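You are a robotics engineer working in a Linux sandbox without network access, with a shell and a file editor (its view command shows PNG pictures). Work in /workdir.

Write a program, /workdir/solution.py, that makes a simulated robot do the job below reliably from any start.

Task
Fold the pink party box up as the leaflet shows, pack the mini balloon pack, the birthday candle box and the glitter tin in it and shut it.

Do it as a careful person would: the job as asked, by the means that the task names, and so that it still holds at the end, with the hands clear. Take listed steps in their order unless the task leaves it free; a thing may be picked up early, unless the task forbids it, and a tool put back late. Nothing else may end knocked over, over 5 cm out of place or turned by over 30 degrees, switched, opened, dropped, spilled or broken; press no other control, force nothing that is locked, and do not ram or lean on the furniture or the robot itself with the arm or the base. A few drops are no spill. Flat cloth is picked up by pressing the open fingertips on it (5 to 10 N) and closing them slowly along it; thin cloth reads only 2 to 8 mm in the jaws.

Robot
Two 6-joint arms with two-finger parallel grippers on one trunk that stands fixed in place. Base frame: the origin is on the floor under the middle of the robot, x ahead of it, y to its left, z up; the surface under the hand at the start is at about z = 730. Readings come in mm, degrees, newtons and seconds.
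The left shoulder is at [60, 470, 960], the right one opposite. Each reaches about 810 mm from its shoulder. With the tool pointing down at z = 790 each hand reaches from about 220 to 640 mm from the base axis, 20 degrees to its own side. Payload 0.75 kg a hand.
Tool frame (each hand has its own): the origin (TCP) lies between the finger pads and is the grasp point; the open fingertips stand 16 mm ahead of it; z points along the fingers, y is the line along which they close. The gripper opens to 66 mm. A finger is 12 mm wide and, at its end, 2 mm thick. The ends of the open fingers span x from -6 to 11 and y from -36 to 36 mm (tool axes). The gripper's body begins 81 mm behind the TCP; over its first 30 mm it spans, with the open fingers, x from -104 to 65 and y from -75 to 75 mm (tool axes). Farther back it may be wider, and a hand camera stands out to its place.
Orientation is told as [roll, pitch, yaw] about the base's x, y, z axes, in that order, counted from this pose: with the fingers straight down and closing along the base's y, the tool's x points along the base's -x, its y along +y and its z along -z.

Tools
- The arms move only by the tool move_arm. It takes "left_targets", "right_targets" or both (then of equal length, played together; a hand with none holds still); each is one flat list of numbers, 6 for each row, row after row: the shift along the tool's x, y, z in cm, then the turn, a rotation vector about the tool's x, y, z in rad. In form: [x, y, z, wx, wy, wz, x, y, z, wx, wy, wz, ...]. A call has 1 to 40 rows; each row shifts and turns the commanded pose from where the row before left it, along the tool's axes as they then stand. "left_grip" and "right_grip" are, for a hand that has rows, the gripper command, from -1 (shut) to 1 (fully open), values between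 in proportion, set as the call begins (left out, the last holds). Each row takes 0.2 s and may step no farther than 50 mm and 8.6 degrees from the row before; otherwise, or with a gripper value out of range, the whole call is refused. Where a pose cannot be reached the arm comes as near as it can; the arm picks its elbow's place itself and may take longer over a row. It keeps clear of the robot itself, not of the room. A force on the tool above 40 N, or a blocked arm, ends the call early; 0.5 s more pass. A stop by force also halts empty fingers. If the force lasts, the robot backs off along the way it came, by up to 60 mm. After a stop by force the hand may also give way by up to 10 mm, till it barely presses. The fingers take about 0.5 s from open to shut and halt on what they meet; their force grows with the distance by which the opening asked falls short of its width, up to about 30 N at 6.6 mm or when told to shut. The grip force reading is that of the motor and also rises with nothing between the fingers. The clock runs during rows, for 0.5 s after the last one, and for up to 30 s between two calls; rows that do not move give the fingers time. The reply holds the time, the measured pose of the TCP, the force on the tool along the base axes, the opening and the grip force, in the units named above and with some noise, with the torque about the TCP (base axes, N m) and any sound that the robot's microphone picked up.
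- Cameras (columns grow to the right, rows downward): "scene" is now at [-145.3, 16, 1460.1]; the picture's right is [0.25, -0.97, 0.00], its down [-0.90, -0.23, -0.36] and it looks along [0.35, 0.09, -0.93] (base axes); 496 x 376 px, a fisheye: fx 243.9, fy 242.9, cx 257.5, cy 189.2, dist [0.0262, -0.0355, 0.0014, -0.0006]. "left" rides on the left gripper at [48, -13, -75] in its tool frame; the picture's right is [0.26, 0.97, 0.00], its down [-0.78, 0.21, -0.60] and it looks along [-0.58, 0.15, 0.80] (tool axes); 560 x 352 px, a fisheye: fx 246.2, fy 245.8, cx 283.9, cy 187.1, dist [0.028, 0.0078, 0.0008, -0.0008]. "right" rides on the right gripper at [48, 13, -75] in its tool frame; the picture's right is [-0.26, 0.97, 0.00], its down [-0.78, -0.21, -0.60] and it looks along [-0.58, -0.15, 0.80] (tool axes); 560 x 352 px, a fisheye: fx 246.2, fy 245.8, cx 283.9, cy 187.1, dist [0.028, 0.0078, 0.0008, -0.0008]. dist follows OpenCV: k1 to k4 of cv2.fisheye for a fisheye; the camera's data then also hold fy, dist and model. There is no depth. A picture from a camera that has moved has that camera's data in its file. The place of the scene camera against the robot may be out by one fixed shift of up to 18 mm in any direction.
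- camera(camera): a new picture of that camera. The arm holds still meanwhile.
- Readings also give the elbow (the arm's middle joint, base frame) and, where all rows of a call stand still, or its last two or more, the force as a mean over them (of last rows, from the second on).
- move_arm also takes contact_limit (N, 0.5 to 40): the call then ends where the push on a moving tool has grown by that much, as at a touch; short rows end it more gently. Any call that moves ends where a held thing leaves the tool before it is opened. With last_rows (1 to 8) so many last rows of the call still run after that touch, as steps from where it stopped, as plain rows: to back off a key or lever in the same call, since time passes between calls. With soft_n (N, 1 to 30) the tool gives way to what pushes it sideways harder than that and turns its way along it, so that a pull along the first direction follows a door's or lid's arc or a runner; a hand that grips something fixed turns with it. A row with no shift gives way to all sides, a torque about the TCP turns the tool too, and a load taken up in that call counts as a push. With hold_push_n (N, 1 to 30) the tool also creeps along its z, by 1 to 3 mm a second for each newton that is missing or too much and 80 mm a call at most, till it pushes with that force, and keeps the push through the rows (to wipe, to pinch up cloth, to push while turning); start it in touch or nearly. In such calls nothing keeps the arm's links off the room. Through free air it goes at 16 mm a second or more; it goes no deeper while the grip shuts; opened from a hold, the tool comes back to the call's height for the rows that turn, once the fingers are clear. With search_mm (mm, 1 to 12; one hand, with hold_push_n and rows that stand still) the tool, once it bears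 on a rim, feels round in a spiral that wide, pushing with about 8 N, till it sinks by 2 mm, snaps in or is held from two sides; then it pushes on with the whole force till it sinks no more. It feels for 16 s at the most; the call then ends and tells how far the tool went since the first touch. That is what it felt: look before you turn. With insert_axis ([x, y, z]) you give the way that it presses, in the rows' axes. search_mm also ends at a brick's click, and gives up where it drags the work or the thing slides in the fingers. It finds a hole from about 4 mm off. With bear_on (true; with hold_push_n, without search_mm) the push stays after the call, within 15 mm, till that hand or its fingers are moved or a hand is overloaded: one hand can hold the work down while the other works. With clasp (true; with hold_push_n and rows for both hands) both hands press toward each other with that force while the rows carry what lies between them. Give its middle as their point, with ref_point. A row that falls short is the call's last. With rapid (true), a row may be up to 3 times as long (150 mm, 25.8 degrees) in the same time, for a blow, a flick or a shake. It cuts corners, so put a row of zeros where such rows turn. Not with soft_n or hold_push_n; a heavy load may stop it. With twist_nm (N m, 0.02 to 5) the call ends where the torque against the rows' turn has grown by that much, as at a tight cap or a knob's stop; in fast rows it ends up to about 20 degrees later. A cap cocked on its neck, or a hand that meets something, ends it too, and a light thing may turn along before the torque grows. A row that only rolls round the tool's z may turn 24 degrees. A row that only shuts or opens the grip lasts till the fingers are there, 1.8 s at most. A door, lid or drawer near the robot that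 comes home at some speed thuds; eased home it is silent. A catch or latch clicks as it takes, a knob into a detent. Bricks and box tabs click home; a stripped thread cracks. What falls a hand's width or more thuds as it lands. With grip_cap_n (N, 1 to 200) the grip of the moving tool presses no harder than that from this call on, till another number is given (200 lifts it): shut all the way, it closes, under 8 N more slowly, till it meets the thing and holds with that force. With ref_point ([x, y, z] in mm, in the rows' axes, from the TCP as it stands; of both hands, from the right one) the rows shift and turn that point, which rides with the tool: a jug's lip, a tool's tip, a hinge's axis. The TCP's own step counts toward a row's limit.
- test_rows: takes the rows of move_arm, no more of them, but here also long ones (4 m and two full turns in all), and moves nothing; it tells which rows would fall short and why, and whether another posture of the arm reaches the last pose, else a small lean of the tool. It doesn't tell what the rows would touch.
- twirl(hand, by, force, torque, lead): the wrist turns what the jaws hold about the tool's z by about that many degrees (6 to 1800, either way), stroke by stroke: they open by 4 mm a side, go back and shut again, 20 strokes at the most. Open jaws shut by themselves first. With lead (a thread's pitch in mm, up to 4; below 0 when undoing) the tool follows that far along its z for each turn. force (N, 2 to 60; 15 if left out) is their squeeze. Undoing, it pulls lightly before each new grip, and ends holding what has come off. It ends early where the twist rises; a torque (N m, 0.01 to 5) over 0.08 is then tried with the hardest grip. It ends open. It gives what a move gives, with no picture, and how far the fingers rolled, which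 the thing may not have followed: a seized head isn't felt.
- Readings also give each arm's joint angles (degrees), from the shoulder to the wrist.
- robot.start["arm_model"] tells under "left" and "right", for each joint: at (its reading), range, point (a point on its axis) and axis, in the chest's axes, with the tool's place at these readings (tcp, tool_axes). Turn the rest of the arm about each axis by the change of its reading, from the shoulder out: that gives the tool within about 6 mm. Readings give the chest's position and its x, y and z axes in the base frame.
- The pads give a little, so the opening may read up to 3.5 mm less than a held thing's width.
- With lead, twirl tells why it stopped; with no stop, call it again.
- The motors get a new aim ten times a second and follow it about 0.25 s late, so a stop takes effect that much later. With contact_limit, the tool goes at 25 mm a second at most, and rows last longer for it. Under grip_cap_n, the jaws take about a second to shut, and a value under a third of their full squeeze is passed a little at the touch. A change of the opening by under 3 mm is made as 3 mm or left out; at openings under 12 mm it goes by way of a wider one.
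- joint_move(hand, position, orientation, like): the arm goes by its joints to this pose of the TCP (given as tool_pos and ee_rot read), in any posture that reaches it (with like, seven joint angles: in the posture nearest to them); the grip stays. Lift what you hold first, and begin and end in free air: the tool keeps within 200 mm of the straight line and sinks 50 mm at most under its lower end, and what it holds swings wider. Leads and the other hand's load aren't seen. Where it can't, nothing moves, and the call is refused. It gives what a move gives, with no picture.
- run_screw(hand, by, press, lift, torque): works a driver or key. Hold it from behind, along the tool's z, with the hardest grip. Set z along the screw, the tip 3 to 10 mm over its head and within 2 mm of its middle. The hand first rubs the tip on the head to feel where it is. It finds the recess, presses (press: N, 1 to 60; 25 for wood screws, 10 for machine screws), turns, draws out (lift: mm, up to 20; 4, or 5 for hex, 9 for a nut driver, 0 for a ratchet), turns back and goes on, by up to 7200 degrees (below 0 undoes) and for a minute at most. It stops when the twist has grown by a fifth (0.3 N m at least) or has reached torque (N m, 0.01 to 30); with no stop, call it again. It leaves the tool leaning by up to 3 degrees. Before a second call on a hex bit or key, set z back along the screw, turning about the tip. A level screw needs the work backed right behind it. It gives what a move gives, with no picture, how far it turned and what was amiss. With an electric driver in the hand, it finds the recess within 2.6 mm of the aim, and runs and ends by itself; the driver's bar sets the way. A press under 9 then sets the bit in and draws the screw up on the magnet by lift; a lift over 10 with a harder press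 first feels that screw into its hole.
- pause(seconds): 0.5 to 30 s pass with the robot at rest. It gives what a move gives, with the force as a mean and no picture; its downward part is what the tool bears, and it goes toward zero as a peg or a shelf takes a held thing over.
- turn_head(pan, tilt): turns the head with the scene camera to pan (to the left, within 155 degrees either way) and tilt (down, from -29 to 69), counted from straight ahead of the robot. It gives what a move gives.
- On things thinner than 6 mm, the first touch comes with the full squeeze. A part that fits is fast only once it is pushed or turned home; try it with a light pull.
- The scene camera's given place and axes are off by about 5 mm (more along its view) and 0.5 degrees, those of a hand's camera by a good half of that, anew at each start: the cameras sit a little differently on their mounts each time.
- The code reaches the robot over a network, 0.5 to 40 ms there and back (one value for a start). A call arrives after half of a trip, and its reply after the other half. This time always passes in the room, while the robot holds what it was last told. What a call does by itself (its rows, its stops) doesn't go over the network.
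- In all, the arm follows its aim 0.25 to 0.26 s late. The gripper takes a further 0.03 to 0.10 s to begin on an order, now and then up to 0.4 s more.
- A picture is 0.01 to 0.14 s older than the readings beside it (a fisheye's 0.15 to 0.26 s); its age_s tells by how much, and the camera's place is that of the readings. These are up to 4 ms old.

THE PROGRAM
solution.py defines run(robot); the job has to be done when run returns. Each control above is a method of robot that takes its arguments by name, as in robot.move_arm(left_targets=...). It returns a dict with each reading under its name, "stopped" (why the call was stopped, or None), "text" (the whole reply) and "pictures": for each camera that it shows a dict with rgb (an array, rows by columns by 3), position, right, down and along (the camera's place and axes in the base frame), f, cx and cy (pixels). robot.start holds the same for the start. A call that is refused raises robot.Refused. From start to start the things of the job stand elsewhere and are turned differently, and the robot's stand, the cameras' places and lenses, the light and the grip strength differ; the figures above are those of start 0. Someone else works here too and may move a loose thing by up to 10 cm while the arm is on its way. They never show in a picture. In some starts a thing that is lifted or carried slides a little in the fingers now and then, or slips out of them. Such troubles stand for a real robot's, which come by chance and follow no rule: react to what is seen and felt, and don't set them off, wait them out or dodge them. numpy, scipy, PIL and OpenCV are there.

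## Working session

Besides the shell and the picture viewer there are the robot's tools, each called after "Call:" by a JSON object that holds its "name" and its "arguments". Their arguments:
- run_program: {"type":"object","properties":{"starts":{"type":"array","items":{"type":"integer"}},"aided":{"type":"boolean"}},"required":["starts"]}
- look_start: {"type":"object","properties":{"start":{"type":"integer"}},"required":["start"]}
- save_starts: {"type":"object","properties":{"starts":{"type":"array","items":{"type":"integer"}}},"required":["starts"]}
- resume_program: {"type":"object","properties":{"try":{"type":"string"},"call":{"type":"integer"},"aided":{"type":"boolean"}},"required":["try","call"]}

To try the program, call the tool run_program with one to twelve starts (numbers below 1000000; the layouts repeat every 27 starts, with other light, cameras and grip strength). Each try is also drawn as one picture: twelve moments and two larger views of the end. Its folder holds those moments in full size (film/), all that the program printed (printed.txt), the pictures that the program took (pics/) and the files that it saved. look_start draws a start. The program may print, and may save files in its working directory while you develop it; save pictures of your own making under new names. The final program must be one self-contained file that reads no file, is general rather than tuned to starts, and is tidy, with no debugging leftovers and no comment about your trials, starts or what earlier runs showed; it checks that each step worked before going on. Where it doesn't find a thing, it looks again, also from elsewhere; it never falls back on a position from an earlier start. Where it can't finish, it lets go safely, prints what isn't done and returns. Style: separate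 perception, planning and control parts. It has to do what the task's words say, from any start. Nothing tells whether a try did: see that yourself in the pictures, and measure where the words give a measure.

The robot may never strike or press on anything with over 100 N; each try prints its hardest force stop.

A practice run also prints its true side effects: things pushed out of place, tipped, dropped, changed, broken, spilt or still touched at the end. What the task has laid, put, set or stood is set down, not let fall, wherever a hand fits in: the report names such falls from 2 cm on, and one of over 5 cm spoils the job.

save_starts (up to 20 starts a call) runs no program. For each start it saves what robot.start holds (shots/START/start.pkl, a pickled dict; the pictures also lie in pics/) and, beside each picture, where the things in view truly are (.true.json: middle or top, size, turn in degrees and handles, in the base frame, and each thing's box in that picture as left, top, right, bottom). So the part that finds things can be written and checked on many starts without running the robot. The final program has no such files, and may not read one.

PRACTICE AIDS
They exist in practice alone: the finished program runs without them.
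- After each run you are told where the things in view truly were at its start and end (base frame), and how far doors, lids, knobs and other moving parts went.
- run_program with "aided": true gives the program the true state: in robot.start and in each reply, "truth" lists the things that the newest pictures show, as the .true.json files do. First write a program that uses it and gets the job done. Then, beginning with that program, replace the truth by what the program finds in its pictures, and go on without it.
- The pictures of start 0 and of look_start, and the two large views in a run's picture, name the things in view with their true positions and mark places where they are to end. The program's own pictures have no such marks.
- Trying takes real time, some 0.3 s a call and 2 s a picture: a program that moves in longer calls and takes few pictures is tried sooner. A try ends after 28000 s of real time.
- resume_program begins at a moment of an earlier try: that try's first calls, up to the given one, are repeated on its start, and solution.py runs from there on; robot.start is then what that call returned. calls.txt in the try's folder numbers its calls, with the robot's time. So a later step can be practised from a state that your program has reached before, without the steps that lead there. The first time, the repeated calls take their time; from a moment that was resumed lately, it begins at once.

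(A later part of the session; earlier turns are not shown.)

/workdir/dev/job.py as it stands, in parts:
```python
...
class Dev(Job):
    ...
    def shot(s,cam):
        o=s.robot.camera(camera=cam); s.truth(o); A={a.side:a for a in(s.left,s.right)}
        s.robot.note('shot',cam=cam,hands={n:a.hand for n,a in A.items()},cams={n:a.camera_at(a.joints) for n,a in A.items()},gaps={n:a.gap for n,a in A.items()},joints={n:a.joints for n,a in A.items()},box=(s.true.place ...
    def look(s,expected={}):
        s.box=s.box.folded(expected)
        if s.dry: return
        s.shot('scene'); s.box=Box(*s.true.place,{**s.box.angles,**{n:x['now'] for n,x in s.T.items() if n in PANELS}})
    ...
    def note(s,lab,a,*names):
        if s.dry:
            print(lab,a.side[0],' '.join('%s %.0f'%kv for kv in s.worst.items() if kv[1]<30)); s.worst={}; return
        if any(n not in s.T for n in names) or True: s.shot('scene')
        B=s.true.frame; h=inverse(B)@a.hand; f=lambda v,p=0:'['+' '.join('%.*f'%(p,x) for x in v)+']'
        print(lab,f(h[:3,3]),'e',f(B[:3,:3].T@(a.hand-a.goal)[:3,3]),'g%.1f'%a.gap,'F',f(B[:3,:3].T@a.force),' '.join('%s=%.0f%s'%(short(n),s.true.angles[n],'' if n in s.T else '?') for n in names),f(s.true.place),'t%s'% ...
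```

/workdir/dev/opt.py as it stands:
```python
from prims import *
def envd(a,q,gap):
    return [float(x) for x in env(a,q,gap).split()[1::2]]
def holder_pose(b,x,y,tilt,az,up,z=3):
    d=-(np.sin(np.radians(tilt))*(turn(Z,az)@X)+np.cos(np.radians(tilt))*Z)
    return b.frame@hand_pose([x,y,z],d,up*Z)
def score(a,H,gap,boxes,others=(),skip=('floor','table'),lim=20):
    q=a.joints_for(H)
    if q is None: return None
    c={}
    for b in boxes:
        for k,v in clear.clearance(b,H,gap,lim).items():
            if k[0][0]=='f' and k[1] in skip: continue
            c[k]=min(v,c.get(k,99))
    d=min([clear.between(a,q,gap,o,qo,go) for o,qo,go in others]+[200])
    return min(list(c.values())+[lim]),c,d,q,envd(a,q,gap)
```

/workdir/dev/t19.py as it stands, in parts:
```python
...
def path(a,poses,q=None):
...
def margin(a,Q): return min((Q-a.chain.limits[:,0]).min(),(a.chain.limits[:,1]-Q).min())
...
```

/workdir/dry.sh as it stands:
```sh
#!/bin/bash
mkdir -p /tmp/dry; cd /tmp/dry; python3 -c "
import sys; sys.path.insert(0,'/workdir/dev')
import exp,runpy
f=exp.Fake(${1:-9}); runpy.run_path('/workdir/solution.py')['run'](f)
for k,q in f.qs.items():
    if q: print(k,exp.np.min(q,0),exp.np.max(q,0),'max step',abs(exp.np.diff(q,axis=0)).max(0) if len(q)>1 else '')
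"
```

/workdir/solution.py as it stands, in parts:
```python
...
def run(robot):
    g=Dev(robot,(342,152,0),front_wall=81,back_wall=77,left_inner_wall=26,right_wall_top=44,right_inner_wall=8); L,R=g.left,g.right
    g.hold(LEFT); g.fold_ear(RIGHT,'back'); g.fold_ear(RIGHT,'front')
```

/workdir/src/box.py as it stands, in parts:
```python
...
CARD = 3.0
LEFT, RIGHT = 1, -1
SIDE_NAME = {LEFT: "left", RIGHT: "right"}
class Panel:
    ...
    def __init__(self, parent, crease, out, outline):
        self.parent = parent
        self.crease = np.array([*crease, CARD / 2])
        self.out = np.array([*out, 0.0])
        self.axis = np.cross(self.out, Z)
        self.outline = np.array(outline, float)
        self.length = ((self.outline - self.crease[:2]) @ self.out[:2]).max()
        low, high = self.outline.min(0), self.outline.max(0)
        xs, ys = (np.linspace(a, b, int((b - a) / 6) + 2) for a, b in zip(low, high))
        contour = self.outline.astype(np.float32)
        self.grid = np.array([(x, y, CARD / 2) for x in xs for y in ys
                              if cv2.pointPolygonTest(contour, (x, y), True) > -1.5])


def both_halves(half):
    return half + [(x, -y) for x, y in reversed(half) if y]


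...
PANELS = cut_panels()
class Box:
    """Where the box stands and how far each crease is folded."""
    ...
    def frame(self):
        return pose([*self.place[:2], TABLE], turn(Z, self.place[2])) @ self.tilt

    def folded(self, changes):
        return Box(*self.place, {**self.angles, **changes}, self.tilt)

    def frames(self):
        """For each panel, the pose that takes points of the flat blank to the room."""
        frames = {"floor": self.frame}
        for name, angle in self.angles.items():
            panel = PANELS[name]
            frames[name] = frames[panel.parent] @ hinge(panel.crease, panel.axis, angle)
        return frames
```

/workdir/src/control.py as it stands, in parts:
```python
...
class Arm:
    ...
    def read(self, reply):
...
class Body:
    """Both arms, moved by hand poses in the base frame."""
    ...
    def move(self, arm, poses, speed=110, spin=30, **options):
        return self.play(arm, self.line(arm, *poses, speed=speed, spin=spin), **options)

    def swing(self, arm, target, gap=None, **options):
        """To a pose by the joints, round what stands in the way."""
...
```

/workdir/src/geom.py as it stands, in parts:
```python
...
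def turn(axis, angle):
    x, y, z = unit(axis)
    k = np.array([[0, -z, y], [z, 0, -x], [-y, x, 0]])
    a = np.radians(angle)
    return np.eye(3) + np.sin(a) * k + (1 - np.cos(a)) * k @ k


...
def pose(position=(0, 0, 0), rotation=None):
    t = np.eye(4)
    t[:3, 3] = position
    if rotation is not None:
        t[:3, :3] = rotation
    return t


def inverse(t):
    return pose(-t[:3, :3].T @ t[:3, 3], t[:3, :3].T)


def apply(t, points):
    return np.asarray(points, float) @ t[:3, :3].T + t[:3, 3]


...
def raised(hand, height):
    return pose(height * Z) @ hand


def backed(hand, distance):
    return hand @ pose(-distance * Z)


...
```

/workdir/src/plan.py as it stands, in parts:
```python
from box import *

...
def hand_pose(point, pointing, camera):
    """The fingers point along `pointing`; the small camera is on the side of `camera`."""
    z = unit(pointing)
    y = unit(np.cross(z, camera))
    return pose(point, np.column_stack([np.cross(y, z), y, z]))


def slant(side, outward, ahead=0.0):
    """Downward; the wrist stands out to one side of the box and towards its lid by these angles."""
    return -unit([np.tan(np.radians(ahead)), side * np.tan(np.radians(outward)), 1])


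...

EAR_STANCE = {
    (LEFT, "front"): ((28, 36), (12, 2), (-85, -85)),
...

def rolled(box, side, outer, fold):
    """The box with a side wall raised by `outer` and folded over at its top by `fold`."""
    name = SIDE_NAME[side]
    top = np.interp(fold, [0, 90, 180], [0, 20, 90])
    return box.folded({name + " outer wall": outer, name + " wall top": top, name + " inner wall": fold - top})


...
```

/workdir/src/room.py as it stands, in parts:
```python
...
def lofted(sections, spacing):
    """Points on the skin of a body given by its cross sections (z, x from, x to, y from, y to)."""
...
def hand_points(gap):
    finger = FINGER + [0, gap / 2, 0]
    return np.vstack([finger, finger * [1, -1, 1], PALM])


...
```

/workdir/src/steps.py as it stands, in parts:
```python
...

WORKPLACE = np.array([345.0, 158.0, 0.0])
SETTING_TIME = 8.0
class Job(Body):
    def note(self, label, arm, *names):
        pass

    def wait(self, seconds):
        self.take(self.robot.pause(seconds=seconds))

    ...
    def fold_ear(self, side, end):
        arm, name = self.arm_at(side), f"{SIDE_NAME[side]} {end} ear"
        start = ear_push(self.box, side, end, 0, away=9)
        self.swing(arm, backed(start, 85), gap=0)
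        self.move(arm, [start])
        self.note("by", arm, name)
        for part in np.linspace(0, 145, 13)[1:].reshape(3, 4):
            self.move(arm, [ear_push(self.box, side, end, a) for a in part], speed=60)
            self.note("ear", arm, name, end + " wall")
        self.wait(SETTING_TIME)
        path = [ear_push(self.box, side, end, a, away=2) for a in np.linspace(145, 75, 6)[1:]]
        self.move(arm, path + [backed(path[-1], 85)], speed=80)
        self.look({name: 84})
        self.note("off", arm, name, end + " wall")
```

View /workdir/runs/044_start9/film.png

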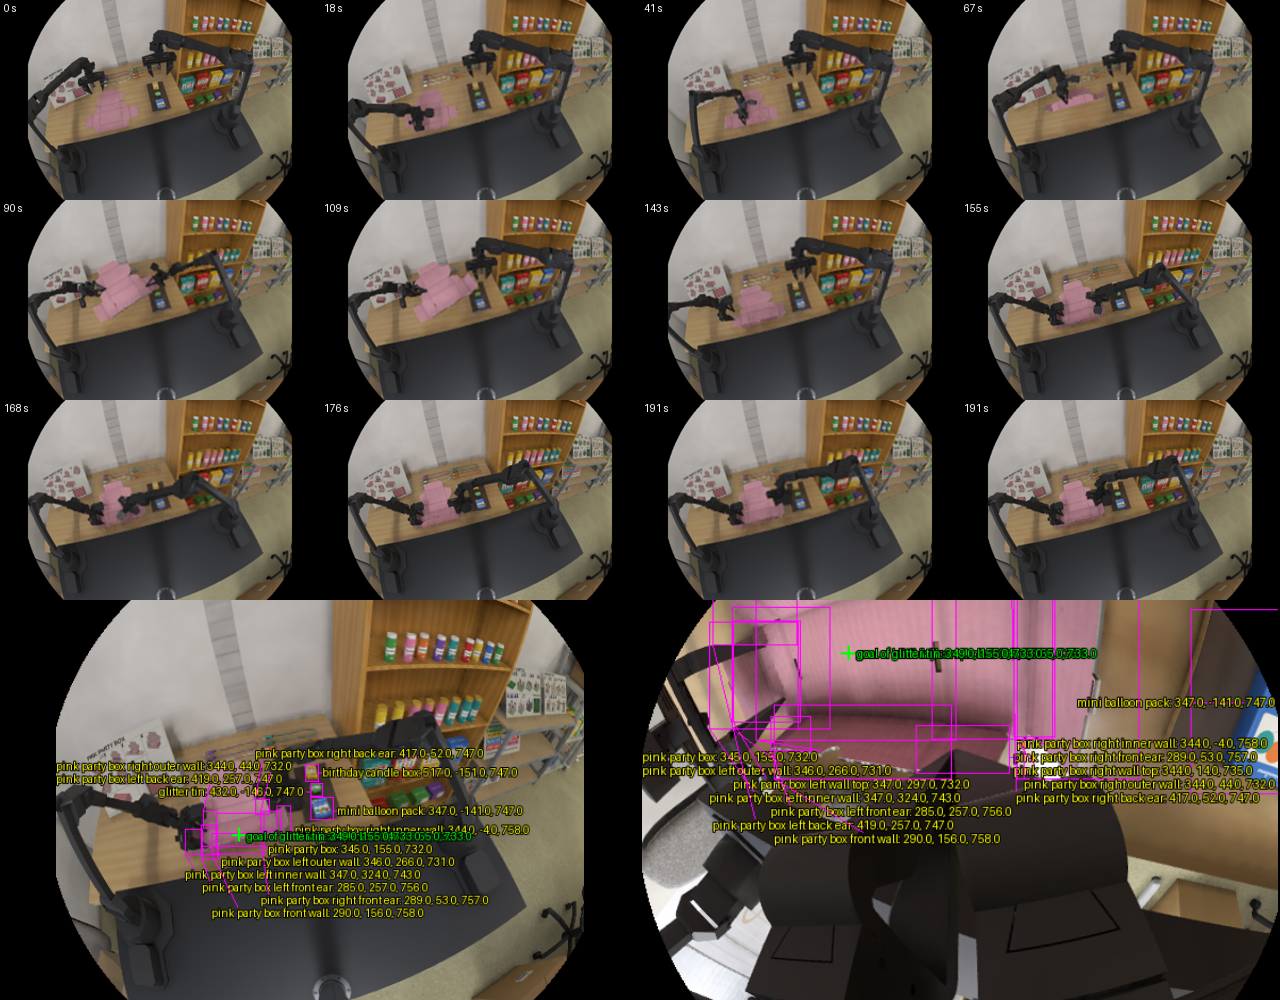

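```bash
cd /workdir; cat > dev/t21.py <<'E'
from t19 import *
from room import *
from scipy.optimize import differential_evolution
A={'front wall':80,'back wall':78,'right wall top':20,'right inner wall':32,'left inner wall':27}
def ori(b,m,o,a,spin): return hand_pose((0,0,0),b.frame[:3,:3]@slant(m,o,a),b.frame[:3,:3]@turn(Z,m*spin)@X)
F=lofted([(0,-3.5,6,0,2),(-20,-11,11,1.7,10),(-60,-26,22,5,24)],4); F=np.vstack([F,F*[1,-1,1]])
HP=hand_points(0); HP=HP[HP[:,2]<-14]
def cloudbox(b,skip): return np.vstack([apply(f,PANELS[n].grid) for n,f in b.frames().items() if n not in skip])
def setup(place,m,end,first):
    b=Box(*place,A); s=SIDE_NAME[m]
    if not first: b=b.folded({s+(' back ear' if end=='front' else ' front ear'):85})
    ps=np.linspace(0,144,9); n=f'{s} {end} ear'
    return b,ps,cKDTree(cloudbox(b,(n,))),cKDTree(cloudbox(b,())),[b.folded({n:p}).frames()[n] for p in ps]
def touch(E,H,m,sg):
    t=np.array([sg*65.5,m*116,0]); p=F@(E[:3,:3].T@H[:3,:3]).T+t; r=sg*p[:,0]; y=m*p[:,1]
    k=(r>54.5)&(r<104.5)&(y<127.7)&(y>80)&((r-89.5)*1.85<127.7-y); i=np.argmax(np.where(k,p[:,2],-99))
    return pose(apply(E,t-p[i,2]*Z))@H,r[i]-51.5,p[i,2]
def ev(x,a,m,end,S,v=False):
    b,ps,T,T0,E=S; sg=1 if end=='back' else -1
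    o=[np.interp(ps,[0,72,144],x[3*i:3*i+3]) for i in range(3)]; o[2]=np.interp(ps,[0,72,144],[x[6],x[6]+x[7],x[6]+x[7]+x[8]])
    C=[touch(e,ori(b,m,*k),m,sg) for e,k in zip(E,zip(*o))]; P=[c[0] for c in C]
    s0=pose(-E[0][:3,2]*11)@P[0]; out=b.frame[:3,1]*m; ent=[pose(out*k+Z*k*.6)@s0 for k in(45,22,0)]
    Q=path(a,ent+P)
    if Q is None: return 100
    W=np.vstack([apply(h,HP) for h in P]); W0=np.vstack([apply(h,HP) for h in ent[:2]])
    c=min(T.query(W,distance_upper_bound=30)[0].min()-2,T0.query(W0,distance_upper_bound=30)[0].min()+2,T.query(apply(s0,HP))[0].min()-2,25)
    W=np.vstack([W,W0]); h=W[:,2]-730
    e=min(np.hypot(np.maximum(490+.3*h-W[:,0],0),np.maximum(350-W[:,1],0)).min(),np.hypot(np.maximum(W[:,0]-177,0),np.maximum(W[:,2]-837,0)).min()-10,np.hypot(np.maximum(W[:,1]-8,0),np.maximum(W[:,2]-756,0)).min()+4)
    s=[c,e,(abs(Q[:,4]).min()-12),margin(a,Q),(Q[:,2].min()-38),30-max(k[2] for k in C),24-max(k[2] for k in C[-3:])]
    if v: print('  ',np.round(o)[:,::4].astype(int).tolist(),np.round(s),'r',np.round([k[1] for k in C]),'d',np.round([k[2] for k in C]),Q.min(0).round(),Q.max(0).round())
    return -min(min(s),16)-.1*np.minimum(s,25).mean()+.006*abs(np.diff(o)).sum()
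if __name__=='__main__':
  m=int(sys.argv[1]); a=L if m==1 else R
  for place in eval(sys.argv[2]):
    for end,first in eval(sys.argv[3]):
        S=setup(place,m,end,first); r=differential_evolution(ev,[(5,45)]*3+[(-35,25)]*3+[(-180,180),(-50,50),(-50,50)],args=(a,m,end,S),popsize=8,maxiter=45,seed=1,polish=False)
        print(m,place,end,first,round(r.fun,1)); ev(r.x,a,m,end,S,True)
E
cd dev; (time python3 t21.py 1 "[(345,158,0)]" "[('back',1),('front',0),('back',0)]" > /tmp/a.txt) 2>&1 | grep real & python3 t21.py -1 "[(345,158,0)]" "[('back',1),('front',0),('back',0)]" > /tmp/b.txt; wait; cat /tmp/a.txt /tmp/b.txt
```

```text
real	1m49.327s
1 (345, 158, 0) back 1 -17.1
   [[39, 38, 37], [5, -21, -26], [-46, -36, -38]] [15. 17. 16. 31. 76. 15. 20.] r [25. 22. 19. 34. 19. 19. 19. 19. 18.] d [15. 10.  6.  3.  2.  3.  4.  4.  4.] [  2.  26. 114.  55.  28.  34.] [ 31.  37. 141. 144.  50.  97.]
1 (345, 158, 0) front 0 -13.0
   [[43, 42, 22], [2, -7, 6], [162, 179, 225]] [12. 12. 15. 27. 88. 15. 18.] r [34. 38. 31. 15. 15. 16. 17. 17. 16.] d [15. 12.  7.  3.  2.  2.  5.  6.  6.] [   1.   20.  126.   48.   27. -101.] [ 32.  28. 151. 101.  43.  31.]
1 (345, 158, 0) back 0 -14.6
   [[39, 39, 42], [-7, 2, -10], [121, 169, 196]] [13. 19. 21. 36. 82. 13. 21.] r [37. 36. 20. 19. 14. 16. 16. 16. 16.] d [17. 10.  7.  4.  3.  2.  2.  3.  3.] [   3.   28.  120.   67.   33. -115.] [ 22.  34. 130. 100.  41. -60.]
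-1 (345, 158, 0) back 1 -11.3
   [[32, 14, 23], [2, -19, -26], [95, 126, 139]] [11. 10. 23. 11. 21. 14. 20.] r [37. 42. 38. 37. 36. 30. 28. 16. 17.] d [16. 16. 15. 15. 15.  8.  4.  3.  3.] [ 43.  50.  59. -25.  35. -67.] [66. 59. 73. 37. 45. 38.]
-1 (345, 158, 0) front 0 -12.6
   [[25, 22, 19], [1, -17, -8], [176, 161, 182]] [12. 12. 15. 13. 19. 12. 13.] r [41. 39. 40. 41. 38. 37. 51. 48. 45.] d [18. 14. 11.  8.  6.  4.  7. 10. 11.] [ 61.  35.  57. -12.  27.  32.] [ 65.  57. 100.  28.  46.  64.]
-1 (345, 158, 0) back 0 -7.7
   [[34, 24, 23], [-4, -11, -17], [109, 145, 179]] [ 7.  8. 18. 11. 18. 12. 21.] r [37. 34. 37. 42. 42. 38. 16. 16. 16.] d [18. 13. 10.  8.  7.  4.  3.  3.  3.] [ 44.  47.  56.  -6.  30. -58.] [62. 59. 79. 41. 39. 65.]
```

```bash
cd /workdir/dev; python3 - <<'E'
s=open('t21.py').read()
s=s.replace("24-max(k[2] for k in C[-3:])]","(52-max(k[1] for k in C[-3:]))/2]").replace("[(5,45)]*3+[(-35,25)]*3+[(-180,180),(-50,50),(-50,50)]","[(12,45)]*3+([(-12,15),(-25,10),(-30,0)] if end=='back' else [(-20,10),(-15,15),(-5,20)])+[(50,150),(-30,40),(-30,30)]").replace("maxiter=45","maxiter=70").replace(".006*",".015*")
open('t21.py','w').write(s)
E
python3 t21.py 1 "[(345,158,0)]" "[('back',1),('front',0)]" > /tmp/a.txt & python3 t21.py -1 "[(345,158,0)]" "[('back',1),('front',0)]" > /tmp/b.txt; wait; cat /tmp/a.txt /tmp/b.txt
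```

```text
1 (345, 158, 0) back 1 -17.3
   [[43, 40, 44], [-3, -8, -20], [127, 123, 124]] [16. 16. 22. 29. 80. 16. 18.] r [33. 31. 33. 38. 17. 17. 17. 16. 17.] d [14.  9.  5.  3.  3.  3.  3.  2.  3.] [   1.   27.  118.   65.   34. -146.] [  24.   36.  135.  121.   47. -100.]
1 (345, 158, 0) front 0 -14.9
   [[44, 41, 34], [3, -11, 4], [126, 115, 86]] [14. 17. 19. 24. 94. 14. 18.] r [23. 23. 22. 15. 17. 17. 16. 16. 16.] d [16. 10.  5.  3.  3.  3.  3.  3.  3.] [   1.   21.  132.   78.   31. -151.] [  28.   29.  151.  110.   44. -123.]
-1 (345, 158, 0) back 1 -11.3
   [[32, 17, 22], [1, -19, -27], [90, 113, 115]] [11. 11. 22. 11. 20. 12. 18.] r [41. 41. 37. 36. 29. 25. 15. 17. 17.] d [18. 18. 16. 16. 11.  6.  3.  3.  3.] [ 44.  50.  58. -26.  34. -75.] [66. 59. 73. 37. 43. 11.]
-1 (345, 158, 0) front 0 -8.9
   [[25, 29, 33], [9, 3, 4], [81, 81, 82]] [ 9.  8. 24. 15. 29.  8. 18.] r [37. 41. 38. 35. 32. 16. 16. 16. 16.] d [22. 19. 14.  9.  5.  3.  3.  3.  3.] [ 57.  37.  67.  30.  36. -70.] [ 62.  55.  96.  36.  38. -64.]
```

```bash
cd /workdir; python3 - <<'E'
s=open('src/plan.py').read()
a=s.index("EAR_STANCE = {"); b=s.index("def rolled(")
s=s[:a]+'''# The hand's slant (outward, ahead) and its turn about itself at the start, the middle and the end of an ear's way.
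EAR_STANCE = {
    (LEFT, "back"): ((42, 40, 42), (-3, -8, -20), (125, 125, 125)),
    (LEFT, "front"): ((43, 41, 35), (3, -8, 4), (120, 110, 90)),
    (RIGHT, "back"): ((32, 17, 22), (1, -19, -27), (90, 113, 115)),
    (RIGHT, "front"): ((23, 25, 30), (3, 1, 4), (81, 81, 81)),
}
SHUT_FINGERS = lofted([(0, -3.5, 6, -2, 2), (-20, -11, 11, -10, 10), (-60, -26, 22, -24, 24)], 3)


def ear_push(box, side, end, angle, away=0.0):
    """Shut fingers against the outer face of an ear that is folded by `angle`."""
    name = f"{SIDE_NAME[side]} {end} ear"
    outward, ahead, spin = (np.interp(angle, [0, 72, 144], knots) for knots in EAR_STANCE[side, end])
    axes, ear = box.frame[:3, :3], box.folded({name: angle}).frames()[name]
    hand = hand_pose(apply(ear, [65.5 if end == "back" else -65.5, side * 116, 0]),
                     axes @ slant(side, outward, ahead), axes @ turn(Z, side * spin) @ X)
    fingers = apply(inverse(ear) @ hand, SHUT_FINGERS)
    depth = fingers[PANELS[name].covers(fingers), 2].max()
    return pose(-(depth + away) * ear[:3, 2]) @ hand


'''+s[b:]
s=s.replace("from box import *","from room import *")
open('src/plan.py','w').write(s)
s=open('src/box.py').read()
a=s.index("        contour = "); b=s.index("def both_halves")
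s=s[:a]+'''        grid = np.array([(x, y, CARD / 2) for x in xs for y in ys])
        self.grid = grid[self.covers(grid, -1.5)]

    def covers(self, points, margin=0.0):
        """Which points of the flat blank's plane lie on this panel."""
        contour = self.outline.astype(np.float32)
        return np.array([cv2.pointPolygonTest(contour, (float(x), float(y)), True) > margin for x, y in points[:, :2]])


'''+s[b:]
open('src/box.py','w').write(s)
s=open('src/steps.py').read()
s=s.replace('''        start = ear_push(self.box, side, end, 0, away=9)
        self.swing(arm, backed(start, 85), gap=0)
        self.move(arm, [start])
''','''        start = ear_push(self.box, side, end, 0, away=11)
        self.swing(arm, pose(side * 50 * self.box.frame[:3, 1] + 30 * Z) @ start, gap=0)
        self.move(arm, [start])
''')
open('src/steps.py','w').write(s)
E
./dry.sh 9
```

```text
hold 0.0 l q5 23 swing 25
by r board 3 lim 12 swing 30
ear r board 12 lim 14
ear r board 24 lim 19
ear r lim 14
off r lim 15
by r plat 6 board 6 lim 26 swing 21
ear r plat 16 board 17 lim 24
ear r board 29 lim 20
ear r lim 16
off r lim 16
left [  17.3    7.1   87.1    0.1   22.9 -120.6] [ 38.2  25.  133.5  56.   80.6  37.9] max step [1.8 4.1 3.  5.  3.2 8.2]
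right [ 42.6  13.8  60.4 -26.9  30.9 -76.1] [ 66.2  58.8 100.5  37.5  94.3  51. ] max step [1.9 4.7 5.3 5.1 3.  8. ]
```

```bash
cd /workdir; sed -n '68,80p' runs/044_start9/calls.txt | tr '\n' ';'; sed -i 's/g.hold(LEFT); /\n    if g.dry: g.hold(LEFT)\n    /; s/^    $//' solution.py; cat solution.py
```

```text
68 135.6 s camera;69 136.3 s joint_move;70 143.2 s move_arm;71 144.9 s move_arm;72 145.8 s move_arm;73 146.5 s move_arm;74 147.3 s move_arm;75 147.3 s camera;76 148.0 s joint_move;77 154.2 s move_arm;78 155.5 s move_arm;79 155.5 s camera;80 157.1 s move_arm;import sys; sys.path.insert(0,'/workdir/dev')
from job import *
def run(robot):
    g=Dev(robot,(342,152,0),front_wall=81,back_wall=77,left_inner_wall=26,right_wall_top=44,right_inner_wall=8); L,R=g.left,g.right
    
    if g.dry: g.hold(LEFT)
    g.fold_ear(RIGHT,'back'); g.fold_ear(RIGHT,'front')
```

Call:
{"name": "resume_program", "arguments": {"try": "runs/044_start9", "call": 75, "aided": true}}

```text
start 9: the program ran to its end; ended at 189 s after 28 calls; force stops 0; side effects: partybox left side is still touched; picture: runs/045_start9/film.png
truly, at the start (base frame, mm): pink party box middle [358.0, 220.0, 731.0], turned -92.0 degrees; mini balloon pack middle [347.0, -141.0, 747.0], turned 90.0 degrees; pink party box inside top [362.0, 220.0, 733.0], turned -92.0 degrees; birthday candle box middle [517.0, -151.0, 747.0], turned 83.0 degrees; glitter tin middle [432.0, -146.0, 747.0], turned 86.0 degrees; pink party box back wall middle [437.0, 218.0, 731.0], turned to -0.0 degrees (shut 90.0, open 0.0); pink party box right back ear middle [433.0, 116.0, 731.0], turned to 0.0 degrees (shut 90.0, open 0.0); pink party box front wall middle [280.0, 222.0, 731.0],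 turned to 0.0 degrees (shut 90.0, open 0.0); pink party box right outer wall middle [355.0, 109.0, 731.0], turned to -0.0 degrees (shut 90.0, open 0.0); pink party box left back ear middle [439.0, 320.0, 731.0], turned to 0.0 degrees (shut 90.0, open 0.0); pink party box left outer wall middle [362.0, 331.0, 731.0], turned to -0.0 degrees (shut 90.0, open 0.0); pink party box lid middle [515.0, 215.0, 731.0], turned to -0.0 degrees (shut 90.0, open 0.0); pink party box right wall top middle [354.0, 78.0, 731.0], turned to -0.0 degrees (shut 90.0, open 0.0); pink party box right front ear middle [278.0, 120.0, 731.0], turned to -0.0 degrees (shut 90.0, open 0.0); pink party box left wall top middle [362.0, 362.0, 731.0], turned to -0.0 degrees (shut 90.0, open 0.0); pink party box right lid wing middle [513.0, 124.0, 731.0], turned to 0.0 degrees (shut 90.0, open 0.0)
truly, at the end (base frame, mm): pink party box middle [359.0, 158.0, 732.0], turned -85.0 degrees; mini balloon pack middle [347.0, -141.0, 747.0], turned 90.0 degrees; pink party box inside top [363.0, 158.0, 733.0], turned -85.0 degrees; birthday candle box middle [517.0, -151.0, 747.0], turned 83.0 degrees; glitter tin middle [432.0, -146.0, 747.0], turned 86.0 degrees; pink party box left outer wall middle [349.0, 268.0, 731.0], turned to -0.1 degrees (shut 90.0, open 0.0); pink party box left wall top middle [346.0, 299.0, 731.0], turned to 1.3 degrees (shut 90.0, open 0.0); pink party box left inner wall middle [343.0, 326.0, 743.0], turned to 25.3 degrees (shut 90.0, open 0.0); pink party box left back ear middle [409.0, 265.0, 756.0], turned to -0.2 degrees (shut 90.0, open 0.0); pink party box left front ear middle [290.0, 254.0, 756.0], turned to -1.1 degrees (shut 90.0, open 0.0); pink party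 box right inner wall middle [375.0, -1.0, 757.0], turned to 8.2 degrees (shut 90.0, open 0.0); pink party box right front ear middle [328.0, 76.0, 763.0], turned to 93.6 degrees (shut 90.0, open 0.0); pink party box right wall top middle [373.0, 18.0, 734.0], turned to 43.7 degrees (shut 90.0, open 0.0); pink party box left lid wing middle [435.0, 258.0, 831.0], turned to 0.1 degrees (shut 90.0, open 0.0); pink party box right outer wall middle [370.0, 47.0, 732.0], turned to 0.0 degrees (shut 90.0, open 0.0); pink party box right back ear middle [405.0, 81.0, 763.0], turned to 86.8 degrees (shut 90.0, open 0.0)
truly, parts that move: pink party box back wall turns from 90 (shut) to 0 (open) degrees: -0 at the start, -0 to 77.2 on the way, 71.8 at the end; pink party box right back ear turns from 90 (shut) to 0 (open) degrees: 0 at the start, -0.9 to 146.8 on the way, 86.8 at the end; pink party box front wall turns from 90 (shut) to 0 (open) degrees: 0 at the start, 0 to 98.1 on the way, 73 at the end; pink party box right outer wall turns from 90 (shut) to 0 (open) degrees: -0 at the start, -9.2 to -0 on the way, 0 at the end; pink party box left back ear turns from 90 (shut) to 0 (open) degrees: 0 at the start, -0.2 to 0 on the way, -0.2 at the end; pink party box left outer wall turns from 90 (shut) to 0 (open) degrees: -0 at the start, -0.1 to 2.2 on the way, -0.1 at the end; pink party box lid turns from 90 (shut) to 0 (open) degrees: -0 at the start, -0 to 0.4 on the way, 0.4 at the end; pink party box right wall top turns from 90 (shut) to 0 (open) degrees: -0 at the start, -0 to 44.3 on the way, 43.7 at the end
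by [85 -117 8] e [-0 -1 0] g0.0 F [-10 -12 4] rbe=-1 [343 151 0] t0
ear [49 -122 18] e [8 -4 0] g0.0 F [10 10 -6] rbe=27 bw=77? [343 151 0] t0
ear [21 -83 23] e [2 -1 -0] g0.0 F [-6 -14 4] rbe=100 bw=77? [343 151 0] t0
ear [28 -52 20] e [-2 1 -1] g0.0 F [-5 -14 5] rbe=145 bw=72 [343 151 0] t0
off [-2 -125 100] e [1 0 0] g0.0 F [7 11 -4] rbe=87 bw=72? [344 150 0] t0
by [-85 -117 11] e [-1 -1 1] g0.0 F [-5 -11 4] rfe=-1 [344 150 0] t0
ear [-42 -114 16] e [-6 0 -2] g0.0 F [-8 -11 3] rfe=33 fw=96 [344 150 0] t1
ear [-31 -101 19] e [11 -17 -2] g0.0 F [-11 -17 6] rfe=56 fw=98 [359 158 6] t2
ear [-44 -61 18] e [7 -4 -2] g0.0 F [-8 -13 5] rfe=157 fw=73 [360 158 6] t0
off [-49 -139 96] e [-1 -1 -1] g0.0 F [4 7 -4] rfe=94 fw=73? [359 158 5] t0
```

```bash
cd /workdir
cat > dev/t21.py <<'E'
from t19 import *
from room import *
from scipy.optimize import differential_evolution
A={'front wall':80,'back wall':80,'right wall top':20,'right inner wall':32,'left inner wall':27}
def ori(b,m,o,a,spin): return hand_pose((0,0,0),b.frame[:3,:3]@slant(m,o,a),b.frame[:3,:3]@turn(Z,m*spin)@X)
F0=lofted([(0,-3.5,6,0,2),(-20,-11,11,1.7,10),(-60,-26,22,5,24)],4)
def cloudbox(b,skip): return np.vstack([apply(f,PANELS[n].grid) for n,f in b.frames().items() if n not in skip])
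def setup(place,m,end,first,gap):
    b=Box(*place,A); s=SIDE_NAME[m]
    if not first: b=b.folded({s+(' back ear' if end=='front' else ' front ear'):85})
    ps=np.linspace(0,144,9); n=f'{s} {end} ear'; HP=hand_points(gap); HP=HP[HP[:,2]<-14]
    return b,ps,cKDTree(cloudbox(b,(n,))),cKDTree(cloudbox(b,())),[b.folded({n:p}).frames()[n] for p in ps],gap,HP
def touch(E,H,m,sg,k,gap,s):
    t=np.array([sg*65.5,m*(80+s),0]); M=E[:3,:3].T@H[:3,:3]; p=(F0*[1,k,1])@M.T+t; r=sg*p[:,0]; y=m*p[:,1]
    on=(r>54.5)&(r<104.5)&(y<127.7)&(y>80)&((r-89.5)*1.85<127.7-y); i=np.argmax(np.where(on,p[:,2],-99))
    o=(F0[::3]*[1,-k,1]-[0,k*gap,0])@M.T+t-p[i,2]*Z
    d=np.sqrt(np.maximum(m*o[:,1]-127.7,0)**2+np.maximum(sg*o[:,0]-100,0)**2+(o[:,2]-1.5)**2).min()-1.5
    return pose(apply(E,t-p[i,2]*Z))@H@pose([0,-k*gap/2,0]),r[i]-51.5,p[i,2],d
def ev(x,a,m,end,S,v=False):
    b,ps,T,T0,E,gap,HP=S; sg=1 if end=='back' else -1
    o=[np.interp(ps,[0,72,144],x[3*i:3*i+3]) for i in range(3)]; o[2]=np.interp(ps,[0,72,144],[x[6],x[6]+x[7],x[6]+x[7]+x[8]])
    k=np.sign(ori(b,m,*np.array(o)[:,0])[:3,1]@b.frame[:3,0]*sg)
    C=[touch(e,ori(b,m,*kk),m,sg,k,gap,s) for e,kk,s in zip(E,zip(*o),np.interp(ps,[0,80,144],[37,31,38]))]; P=[c[0] for c in C]
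    s0=pose(-E[0][:3,2]*(gap/2-2))@P[0]; out=b.frame[:3,1]*m; ent=[pose(out*k+Z*k*.6)@s0 for k in(40,20,0)]
    Q=path(a,ent+P)
    if Q is None: return 100
    W=np.vstack([apply(h,HP) for h in P]); W0=np.vstack([apply(h,HP) for h in ent])
    c=min(T.query(W,distance_upper_bound=30)[0].min()-2,T.query(W0,distance_upper_bound=30)[0].min()-2,25)
    W=np.vstack([W,W0]); h=W[:,2]-730
    e=min(np.hypot(np.maximum(490+.3*h-W[:,0],0),np.maximum(350-W[:,1],0)).min(),np.hypot(np.maximum(W[:,0]-177,0),np.maximum(W[:,2]-837,0)).min()-8,np.hypot(np.maximum(W[:,1]-8,0),np.maximum(W[:,2]-756,0)).min()+5)
    s=[c,e,(abs(Q[:,4]).min()-12),margin(a,Q),(Q[:,2].min()-38),min(k[3] for k in C)+6,20-3*max(k[2] for k in C[:5]),(52-max(k[1] for k in C[-4:]))/2]
    if v: print('  ',np.round(o)[:,::4].astype(int).tolist(),np.round(s),'r',np.round([k[1] for k in C]),'d',np.round([k[2] for k in C]),Q.min(0).round(),Q.max(0).round())
    return -min(min(s),15)-.15*np.minimum(s,22).mean()+.012*abs(np.diff(o)).sum()
if __name__=='__main__':
  m=int(sys.argv[1]); a=L if m==1 else R
  for place in eval(sys.argv[2]):
    for end,first,gap in eval(sys.argv[3]):
        S=setup(place,m,end,first,gap); r=differential_evolution(ev,[(15,45)]*3+([(-8,15),(-25,10),(-30,0)] if end=='back' else [(-15,8),(-15,15),(-5,20)])+[(70,110),(-45,45),(-45,45)],args=(a,m,end,S),popsize=8,maxiter=60,seed=1,polish=False)
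        print(m,place,end,first,gap,round(r.fun,1)); ev(r.x,a,m,end,S,True)
E
cd dev; python3 t21.py 1 "[(350,158,0)]" "[('back',1,36),('front',0,26),('front',1,26),('back',0,30)]" > /tmp/a.txt & python3 t21.py -1 "[(350,158,0)]" "[('back',1,36),('front',0,26),('front',1,26),('back',0,30)]" > /tmp/b.txt; wait; cat /tmp/a.txt /tmp/b.txt
```

```text
1 (350, 158, 0) back 1 36 -16.2
   [[36, 42, 42], [1, -5, -19], [101, 112, 131]] [14. 34. 19. 38. 82. 24. 15. 18.] r [15. 16. 16. 16. 16. 16. 16. 16. 16.] d [1. 0. 1. 1. 2. 2. 2. 2. 3.] [   5.   27.  120.   58.   31. -135.] [  28.   32.  136.  124.   43. -121.]
1 (350, 158, 0) front 0 26 -11.3
   [[36, 31, 22], [-8, 2, 2], [72, 29, -12]] [11. 16. 12. 10. 89. 11. 13. 18.] r [15. 11. 11. 11. 15. 15. 15. 15. 14.] d [2. 2. 1. 0. 0. 1. 1. 2. 2.] [ 10.  14. 127.  47.  24. 156.] [ 37.  23. 152. 111.  32. 165.]
1 (350, 158, 0) front 1 26 -13.1
   [[34, 37, 44], [1, 6, 9], [88, 98, 104]] [11. 34. 19. 16. 89. 13. 11. 18.] r [40. 40. 16. 16. 16. 17. 17. 17. 12.] d [3. 3. 2. 3. 3. 3. 3. 2. 2.] [   9.   16.  127.   72.   31. -159.] [  21.   32.  146.   87.   42. -122.]
1 (350, 158, 0) back 0 30 -12.0
   [[38, 41, 40], [-3, -2, -24], [110, 154, 144]] [11. 36. 17. 38. 84. 10. 12. 18.] r [14. 10. 11. 11. 12. 16. 16. 16. 16.] d [3. 2. 1. 1. 0. 1. 2. 2. 3.] [   5.   26.  122.   65.   29. -134.] [ 31.  31. 136. 137.  41. -79.]
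-1 (350, 158, 0) back 1 36 -12.3
   [[29, 31, 30], [-1, -15, -20], [104, 133, 135]] [11. 11. 11. 13. 23. 27. 14. 18.] r [16. 11. 16. 16. 16. 16. 16. 16. 16.] d [2. 0. 0. 1. 1. 2. 2. 3. 3.] [ 47.  47.  61.  -7.  23. -51.] [63. 57. 76. 31. 41. 23.]
-1 (350, 158, 0) front 0 26 -12.1
   [[16, 16, 32], [-7, -11, 8], [76, 38, 26]] [11. 18. 24. 11. 18. 11. 15. 18.] r [18. 12. 15. 15. 15. 15. 15. 15. 16.] d [2. 1. 0. 1. 1. 2. 2. 3. 3.] [  58.   39.   56.   -6.   36. -122.] [ 65.  59.  89.  32.  46. -44.]
-1 (350, 158, 0) front 1 26 -13.4
   [[17, 20, 44], [-4, -3, 13], [79, 46, 45]] [12. 18. 24. 13. 26. 13. 16. 18.] r [18. 12. 15. 15. 15. 16. 16. 16. 16.] d [1. 0. 0. 1. 1. 2. 3. 3. 3.] [  55.   39.   64.    7.   36. -133.] [ 64.  57.  89.  56.  45. -46.]
-1 (350, 158, 0) back 0 30 -9.7
   [[32, 34, 34], [6, -2, -22], [106, 149, 145]] [ 9.  9.  9. 12. 22. 14. 14. 18.] r [16. 11. 11. 11. 15. 16. 16. 16. 16.] d [2. 1. 1. 0. 0. 1. 2. 2. 3.] [ 45.  50.  60.  -7.  21. -52.] [63. 58. 72. 37. 48. 36.]
```

```bash
cd /workdir; python3 - <<'E'
s=open('src/plan.py').read()
a=s.index("# The hand's slant"); b=s.index("def rolled(")
s=s[:a]+'''# The hand's slant (outward, ahead) and its turn about itself at the start, the middle and the end of an ear's way.
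EAR_STANCE = {
    (LEFT, "back"): ((36, 42, 42), (1, -5, -19), (101, 112, 131)),
    (LEFT, "front"): ((36, 31, 24), (-8, 2, 2), (72, 29, 0)),
    (RIGHT, "back"): ((29, 31, 30), (-1, -15, -20), (104, 133, 135)),
    (RIGHT, "front"): ((17, 18, 32), (-7, -9, 8), (76, 38, 26)),
}
EAR_GAP = {"back": 36.0, "front": 26.0}


def ear_push(box, side, end, angle, away=0.0):
    """The ear stands between the fingers, and the outer one's tip pushes it near its lower edge."""
    name, sign = f"{SIDE_NAME[side]} {end} ear", 1 if end == "back" else -1
    outward, ahead, spin = (np.interp(angle, [0, 72, 144], knots) for knots in EAR_STANCE[side, end])
    axes, ear = box.frame[:3, :3], box.folded({name: angle}).frames()[name]
    reach = np.interp(angle, [0, 80, 144], [37, 31, 38])
    tip = hand_pose(apply(ear, [sign * 65.5, side * (80 + reach), 0]),
                    axes @ slant(side, outward, ahead), axes @ turn(Z, side * spin) @ X)
    finger = np.array([1, sign * side, 1])
    depth = apply(inverse(ear) @ tip, FINGER[FINGER[:, 2] == 0] * finger)[:, 2].max()
    return pose(-(depth + away) * ear[:3, 2]) @ tip @ pose([0, -finger[1] * EAR_GAP[end] / 2, 0])


'''+s[b:]
open('src/plan.py','w').write(s)
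s=open('src/steps.py').read()
a=s.index("        start = ear_push(")
s=s[:a]+'''        start = ear_push(self.box, side, end, 0, away=EAR_GAP[end] / 2 - 3)
        self.swing(arm, pose(side * 42 * self.box.frame[:3, 1] + 26 * Z) @ start, gap=EAR_GAP[end])
        self.move(arm, [start])
        self.note("by", arm, name)
        for part in np.linspace(0, 143, 16)[1:].reshape(5, 3):
            self.move(arm, [ear_push(self.box, side, end, a) for a in part], speed=60)
            self.note("ear", arm, name, end + " wall")
        self.wait(SETTING_TIME)
        path = [ear_push(self.box, side, end, a, away=1) for a in np.linspace(143, 72, 6)[1:]]
        self.move(arm, path + [raised(path[-1], 60)], speed=80)
        self.look({name: 84})
        self.note("off", arm, name, end + " wall")
'''
s=s.replace("[345.0, 158.0, 0.0]","[350.0, 158.0, 0.0]")
open('src/steps.py','w').write(s)
s=open('dev/job.py').read()
s=s.replace("        if any(n not in s.T for n in names) or True: s.shot('scene')\n","""        s.shot('scene'); T=dict(s.T)
        for c in(a.side,'left' if a.side=='right' else 'right'):
            if any(n not in T for n in names): s.shot(c); T.update(s.T)
        s.T=T
""")
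open('dev/job.py','w').write(s)
E
python3 - <<'E'
import sys; sys.path.insert(0,'/workdir/src')
from plan import *
b=Box(0,0,0,{'front wall':80,'back wall':80})
for m in(1,-1):
  for e in('front','back'):
    h=ear_push(b,m,e,0); print(m,e,(h[:3,3]-[0,0,730]).round())
E
./dry.sh 9
```

```text
1 front [-46. 113.  19.]
1 back [ 39. 114.  18.]
-1 front [ -44. -114.   17.]
-1 back [  39. -113.   17.]
hold 0.0 l q5 23 swing 25
by r board 7 lim 16 swing 9
ear r board 14 lim 18
ear r board 22 q5 23 lim 22
ear r q5 22 lim 21
ear r q5 22 lim 18
ear r q5 25 lim 15
off r q5 21 lim 17
by r plat 20 board 10 q5 29 lim 25 swing 11
ear r plat 27 board 20 lim 23
ear r board 29 lim 20
ear r lim 18
ear r lim 16
ear r lim 13
off r lim 14
left [  17.3    7.1   87.1    0.1   22.9 -120.6] [ 38.2  25.  133.5  56.   80.6  37.9] max step [1.8 4.1 3.  5.  3.2 8.2]
right [  47.3   13.8   59.8   -8.2   21.2 -123.3] [65.9 57.9 93.5 32.3 94.3 51. ] max step [1.6 4.4 5.  7.2 3.7 9.2]
```

Call:
{"name": "resume_program", "arguments": {"try": "runs/044_start9", "call": 75, "aided": true}}

```text
start 9: the program ran to its end; ended at 190 s after 41 calls; force stops 0; side effects: partybox left side is still touched; picture: runs/046_start9/film.png
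truly, at the start (base frame, mm): pink party box middle [358.0, 220.0, 731.0], turned -92.0 degrees; mini balloon pack middle [347.0, -141.0, 747.0], turned 90.0 degrees; pink party box inside top [362.0, 220.0, 733.0], turned -92.0 degrees; birthday candle box middle [517.0, -151.0, 747.0], turned 83.0 degrees; glitter tin middle [432.0, -146.0, 747.0], turned 86.0 degrees; pink party box back wall middle [437.0, 218.0, 731.0], turned to -0.0 degrees (shut 90.0, open 0.0); pink party box right back ear middle [433.0, 116.0, 731.0], turned to 0.0 degrees (shut 90.0, open 0.0); pink party box front wall middle [280.0, 222.0, 731.0], turned to 0.0 degrees (shut 90.0, open 0.0); pink party box right outer wall middle [355.0, 109.0, 731.0], turned to -0.0 degrees (shut 90.0, open 0.0); pink party box left back ear middle [439.0, 320.0, 731.0], turned to 0.0 degrees (shut 90.0, open 0.0); pink party box left outer wall middle [362.0, 331.0, 731.0], turned to -0.0 degrees (shut 90.0, open 0.0); pink party box lid middle [515.0, 215.0, 731.0], turned to -0.0 degrees (shut 90.0, open 0.0); pink party box right wall top middle [354.0, 78.0, 731.0], turned to -0.0 degrees (shut 90.0, open 0.0); pink party box right front ear middle [278.0, 120.0, 731.0], turned to -0.0 degrees (shut 90.0, open 0.0); pink party box left wall top middle [362.0, 362.0, 731.0], turned to -0.0 degrees (shut 90.0, open 0.0); pink party box right lid wing middle [513.0, 124.0, 731.0], turned to 0.0 degrees (shut 90.0, open 0.0)
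truly, at the end (base frame, mm): pink party box middle [344.0, 150.0, 731.0], turned -90.0 degrees; mini balloon pack middle [347.0, -141.0, 747.0], turned 90.0 degrees; pink party box inside top [348.0, 150.0, 733.0], turned -90.0 degrees; glitter tin middle [432.0, -146.0, 747.0], turned 86.0 degrees; pink party box left outer wall middle [344.0, 261.0, 731.0], turned to -0.1 degrees (shut 90.0, open 0.0); pink party box left wall top middle [344.0, 292.0, 731.0], turned to 1.0 degrees (shut 90.0, open 0.0); pink party box left inner wall middle [344.0, 319.0, 743.0], turned to 25.3 degrees (shut 90.0, open 0.0); pink party box left front ear middle [286.0, 253.0, 757.0], turned to -1.1 degrees (shut 90.0, open 0.0); pink party box left back ear middle [403.0, 253.0, 756.0], turned to -0.2 degrees (shut 90.0, open 0.0); pink party box right front ear middle [308.0, 67.0, 762.0], turned to 82.2 degrees (shut 90.0, open 0.0); pink party box right back ear middle [382.0, 69.0, 763.0], turned to 86.4 degrees (shut 90.0, open 0.0); pink party box right outer wall middle [344.0, 39.0, 732.0], turned to -0.0 degrees (shut 90.0, open 0.0); pink party box right inner wall middle [344.0, -9.0, 757.0], turned to 8.2 degrees (shut 90.0, open 0.0); pink party box right lid wing middle [428.0, 58.0, 832.0], turned to 0.3 degrees (shut 90.0, open 0.0); pink party box right wall top middle [344.0, 9.0, 734.0], turned to 44.2 degrees (shut 90.0, open 0.0); pink party box front wall middle [286.0, 150.0, 758.0], turned to 77.2 degrees (shut 90.0, open 0.0)
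truly, parts that move: pink party box back wall turns from 90 (shut) to 0 (open) degrees: -0 at the start, -0 to 77.2 on the way, 71.5 at the end; pink party box right back ear turns from 90 (shut) to 0 (open) degrees: 0 at the start, -0.9 to 146.1 on the way, 86.4 at the end; pink party box front wall turns from 90 (shut) to 0 (open) degrees: 0 at the start, 0 to 81.1 on the way, 77.2 at the end; pink party box right outer wall turns from 90 (shut) to 0 (open) degrees: -0 at the start, -0 to -0 on the way, -0 at the end; pink party box left back ear turns from 90 (shut) to 0 (open) degrees: 0 at the start, -0.2 to 0 on the way, -0.2 at the end; pink party box left outer wall turns from 90 (shut) to 0 (open) degrees: -0 at the start, -0.1 to -0 on the way, -0.1 at the end; pink party box lid turns from 90 (shut) to 0 (open) degrees: -0 at the start, -0 to 0.4 on the way, 0.4 at the end; pink party box right wall top turns from 90 (shut) to 0 (open) degrees: -0 at the start, -0 to 44.3 on the way, 44.2 at the end
by [54 -114 14] e [-0 -1 0] g36.0 F [-9 -12 3] rbe=-1 [343 151 0] t0
ear [31 -106 21] e [7 -3 -0] g36.0 F [11 9 -7] rbe=17 bw=77 [343 151 0] t0
ear [23 -94 22] e [8 -5 -2] g36.0 F [10 9 -7] rbe=37 bw=77 [343 151 0] t0
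ear [17 -77 24] e [5 -4 -2] g36.0 F [-5 -13 4] rbe=80 bw=77 [343 151 0] t0
ear [8 -57 24] e [-2 -0 -1] g36.0 F [-6 -14 4] rbe=117 bw=74 [343 151 0] t0
ear [15 -39 23] e [-2 1 -0] g35.7 F [-6 -14 4] rbe=145 bw=72 [343 151 0] t0
off [13 -81 86] e [0 0 1] g36.0 F [-0 -1 -6] rbe=86 bw=72? [344 150 0] t0
by [-55 -116 15] e [-1 -2 -1] g25.8 F [-4 -11 2] rfe=-1 [344 150 0] t0
ear [-31 -106 18] e [-3 -1 -3] g26.1 F [-8 -12 3] rfe=26 fw=81 [344 150 0] t0
ear [-19 -93 21] e [-0 -2 -2] g26.1 F [-7 -14 3] rfe=56 fw=81 [344 150 0] t0
ear [-16 -77 22] e [-0 -2 -3] g26.1 F [-8 -13 4] rfe=85 fw=81 [344 150 0] t0
ear [-13 -61 23] e [1 -2 -2] g26.1 F [-8 -14 4] rfe=114 fw=81 [344 150 0] t0
ear [-20 -44 25] e [3 -3 -0] g25.8 F [-8 -15 5] rfe=139 fw=78 [344 150 0] t0
off [-20 -85 84] e [-2 -1 0] g25.8 F [-0 -1 -6] rfe=82 fw=77 [344 150 0] t0
```

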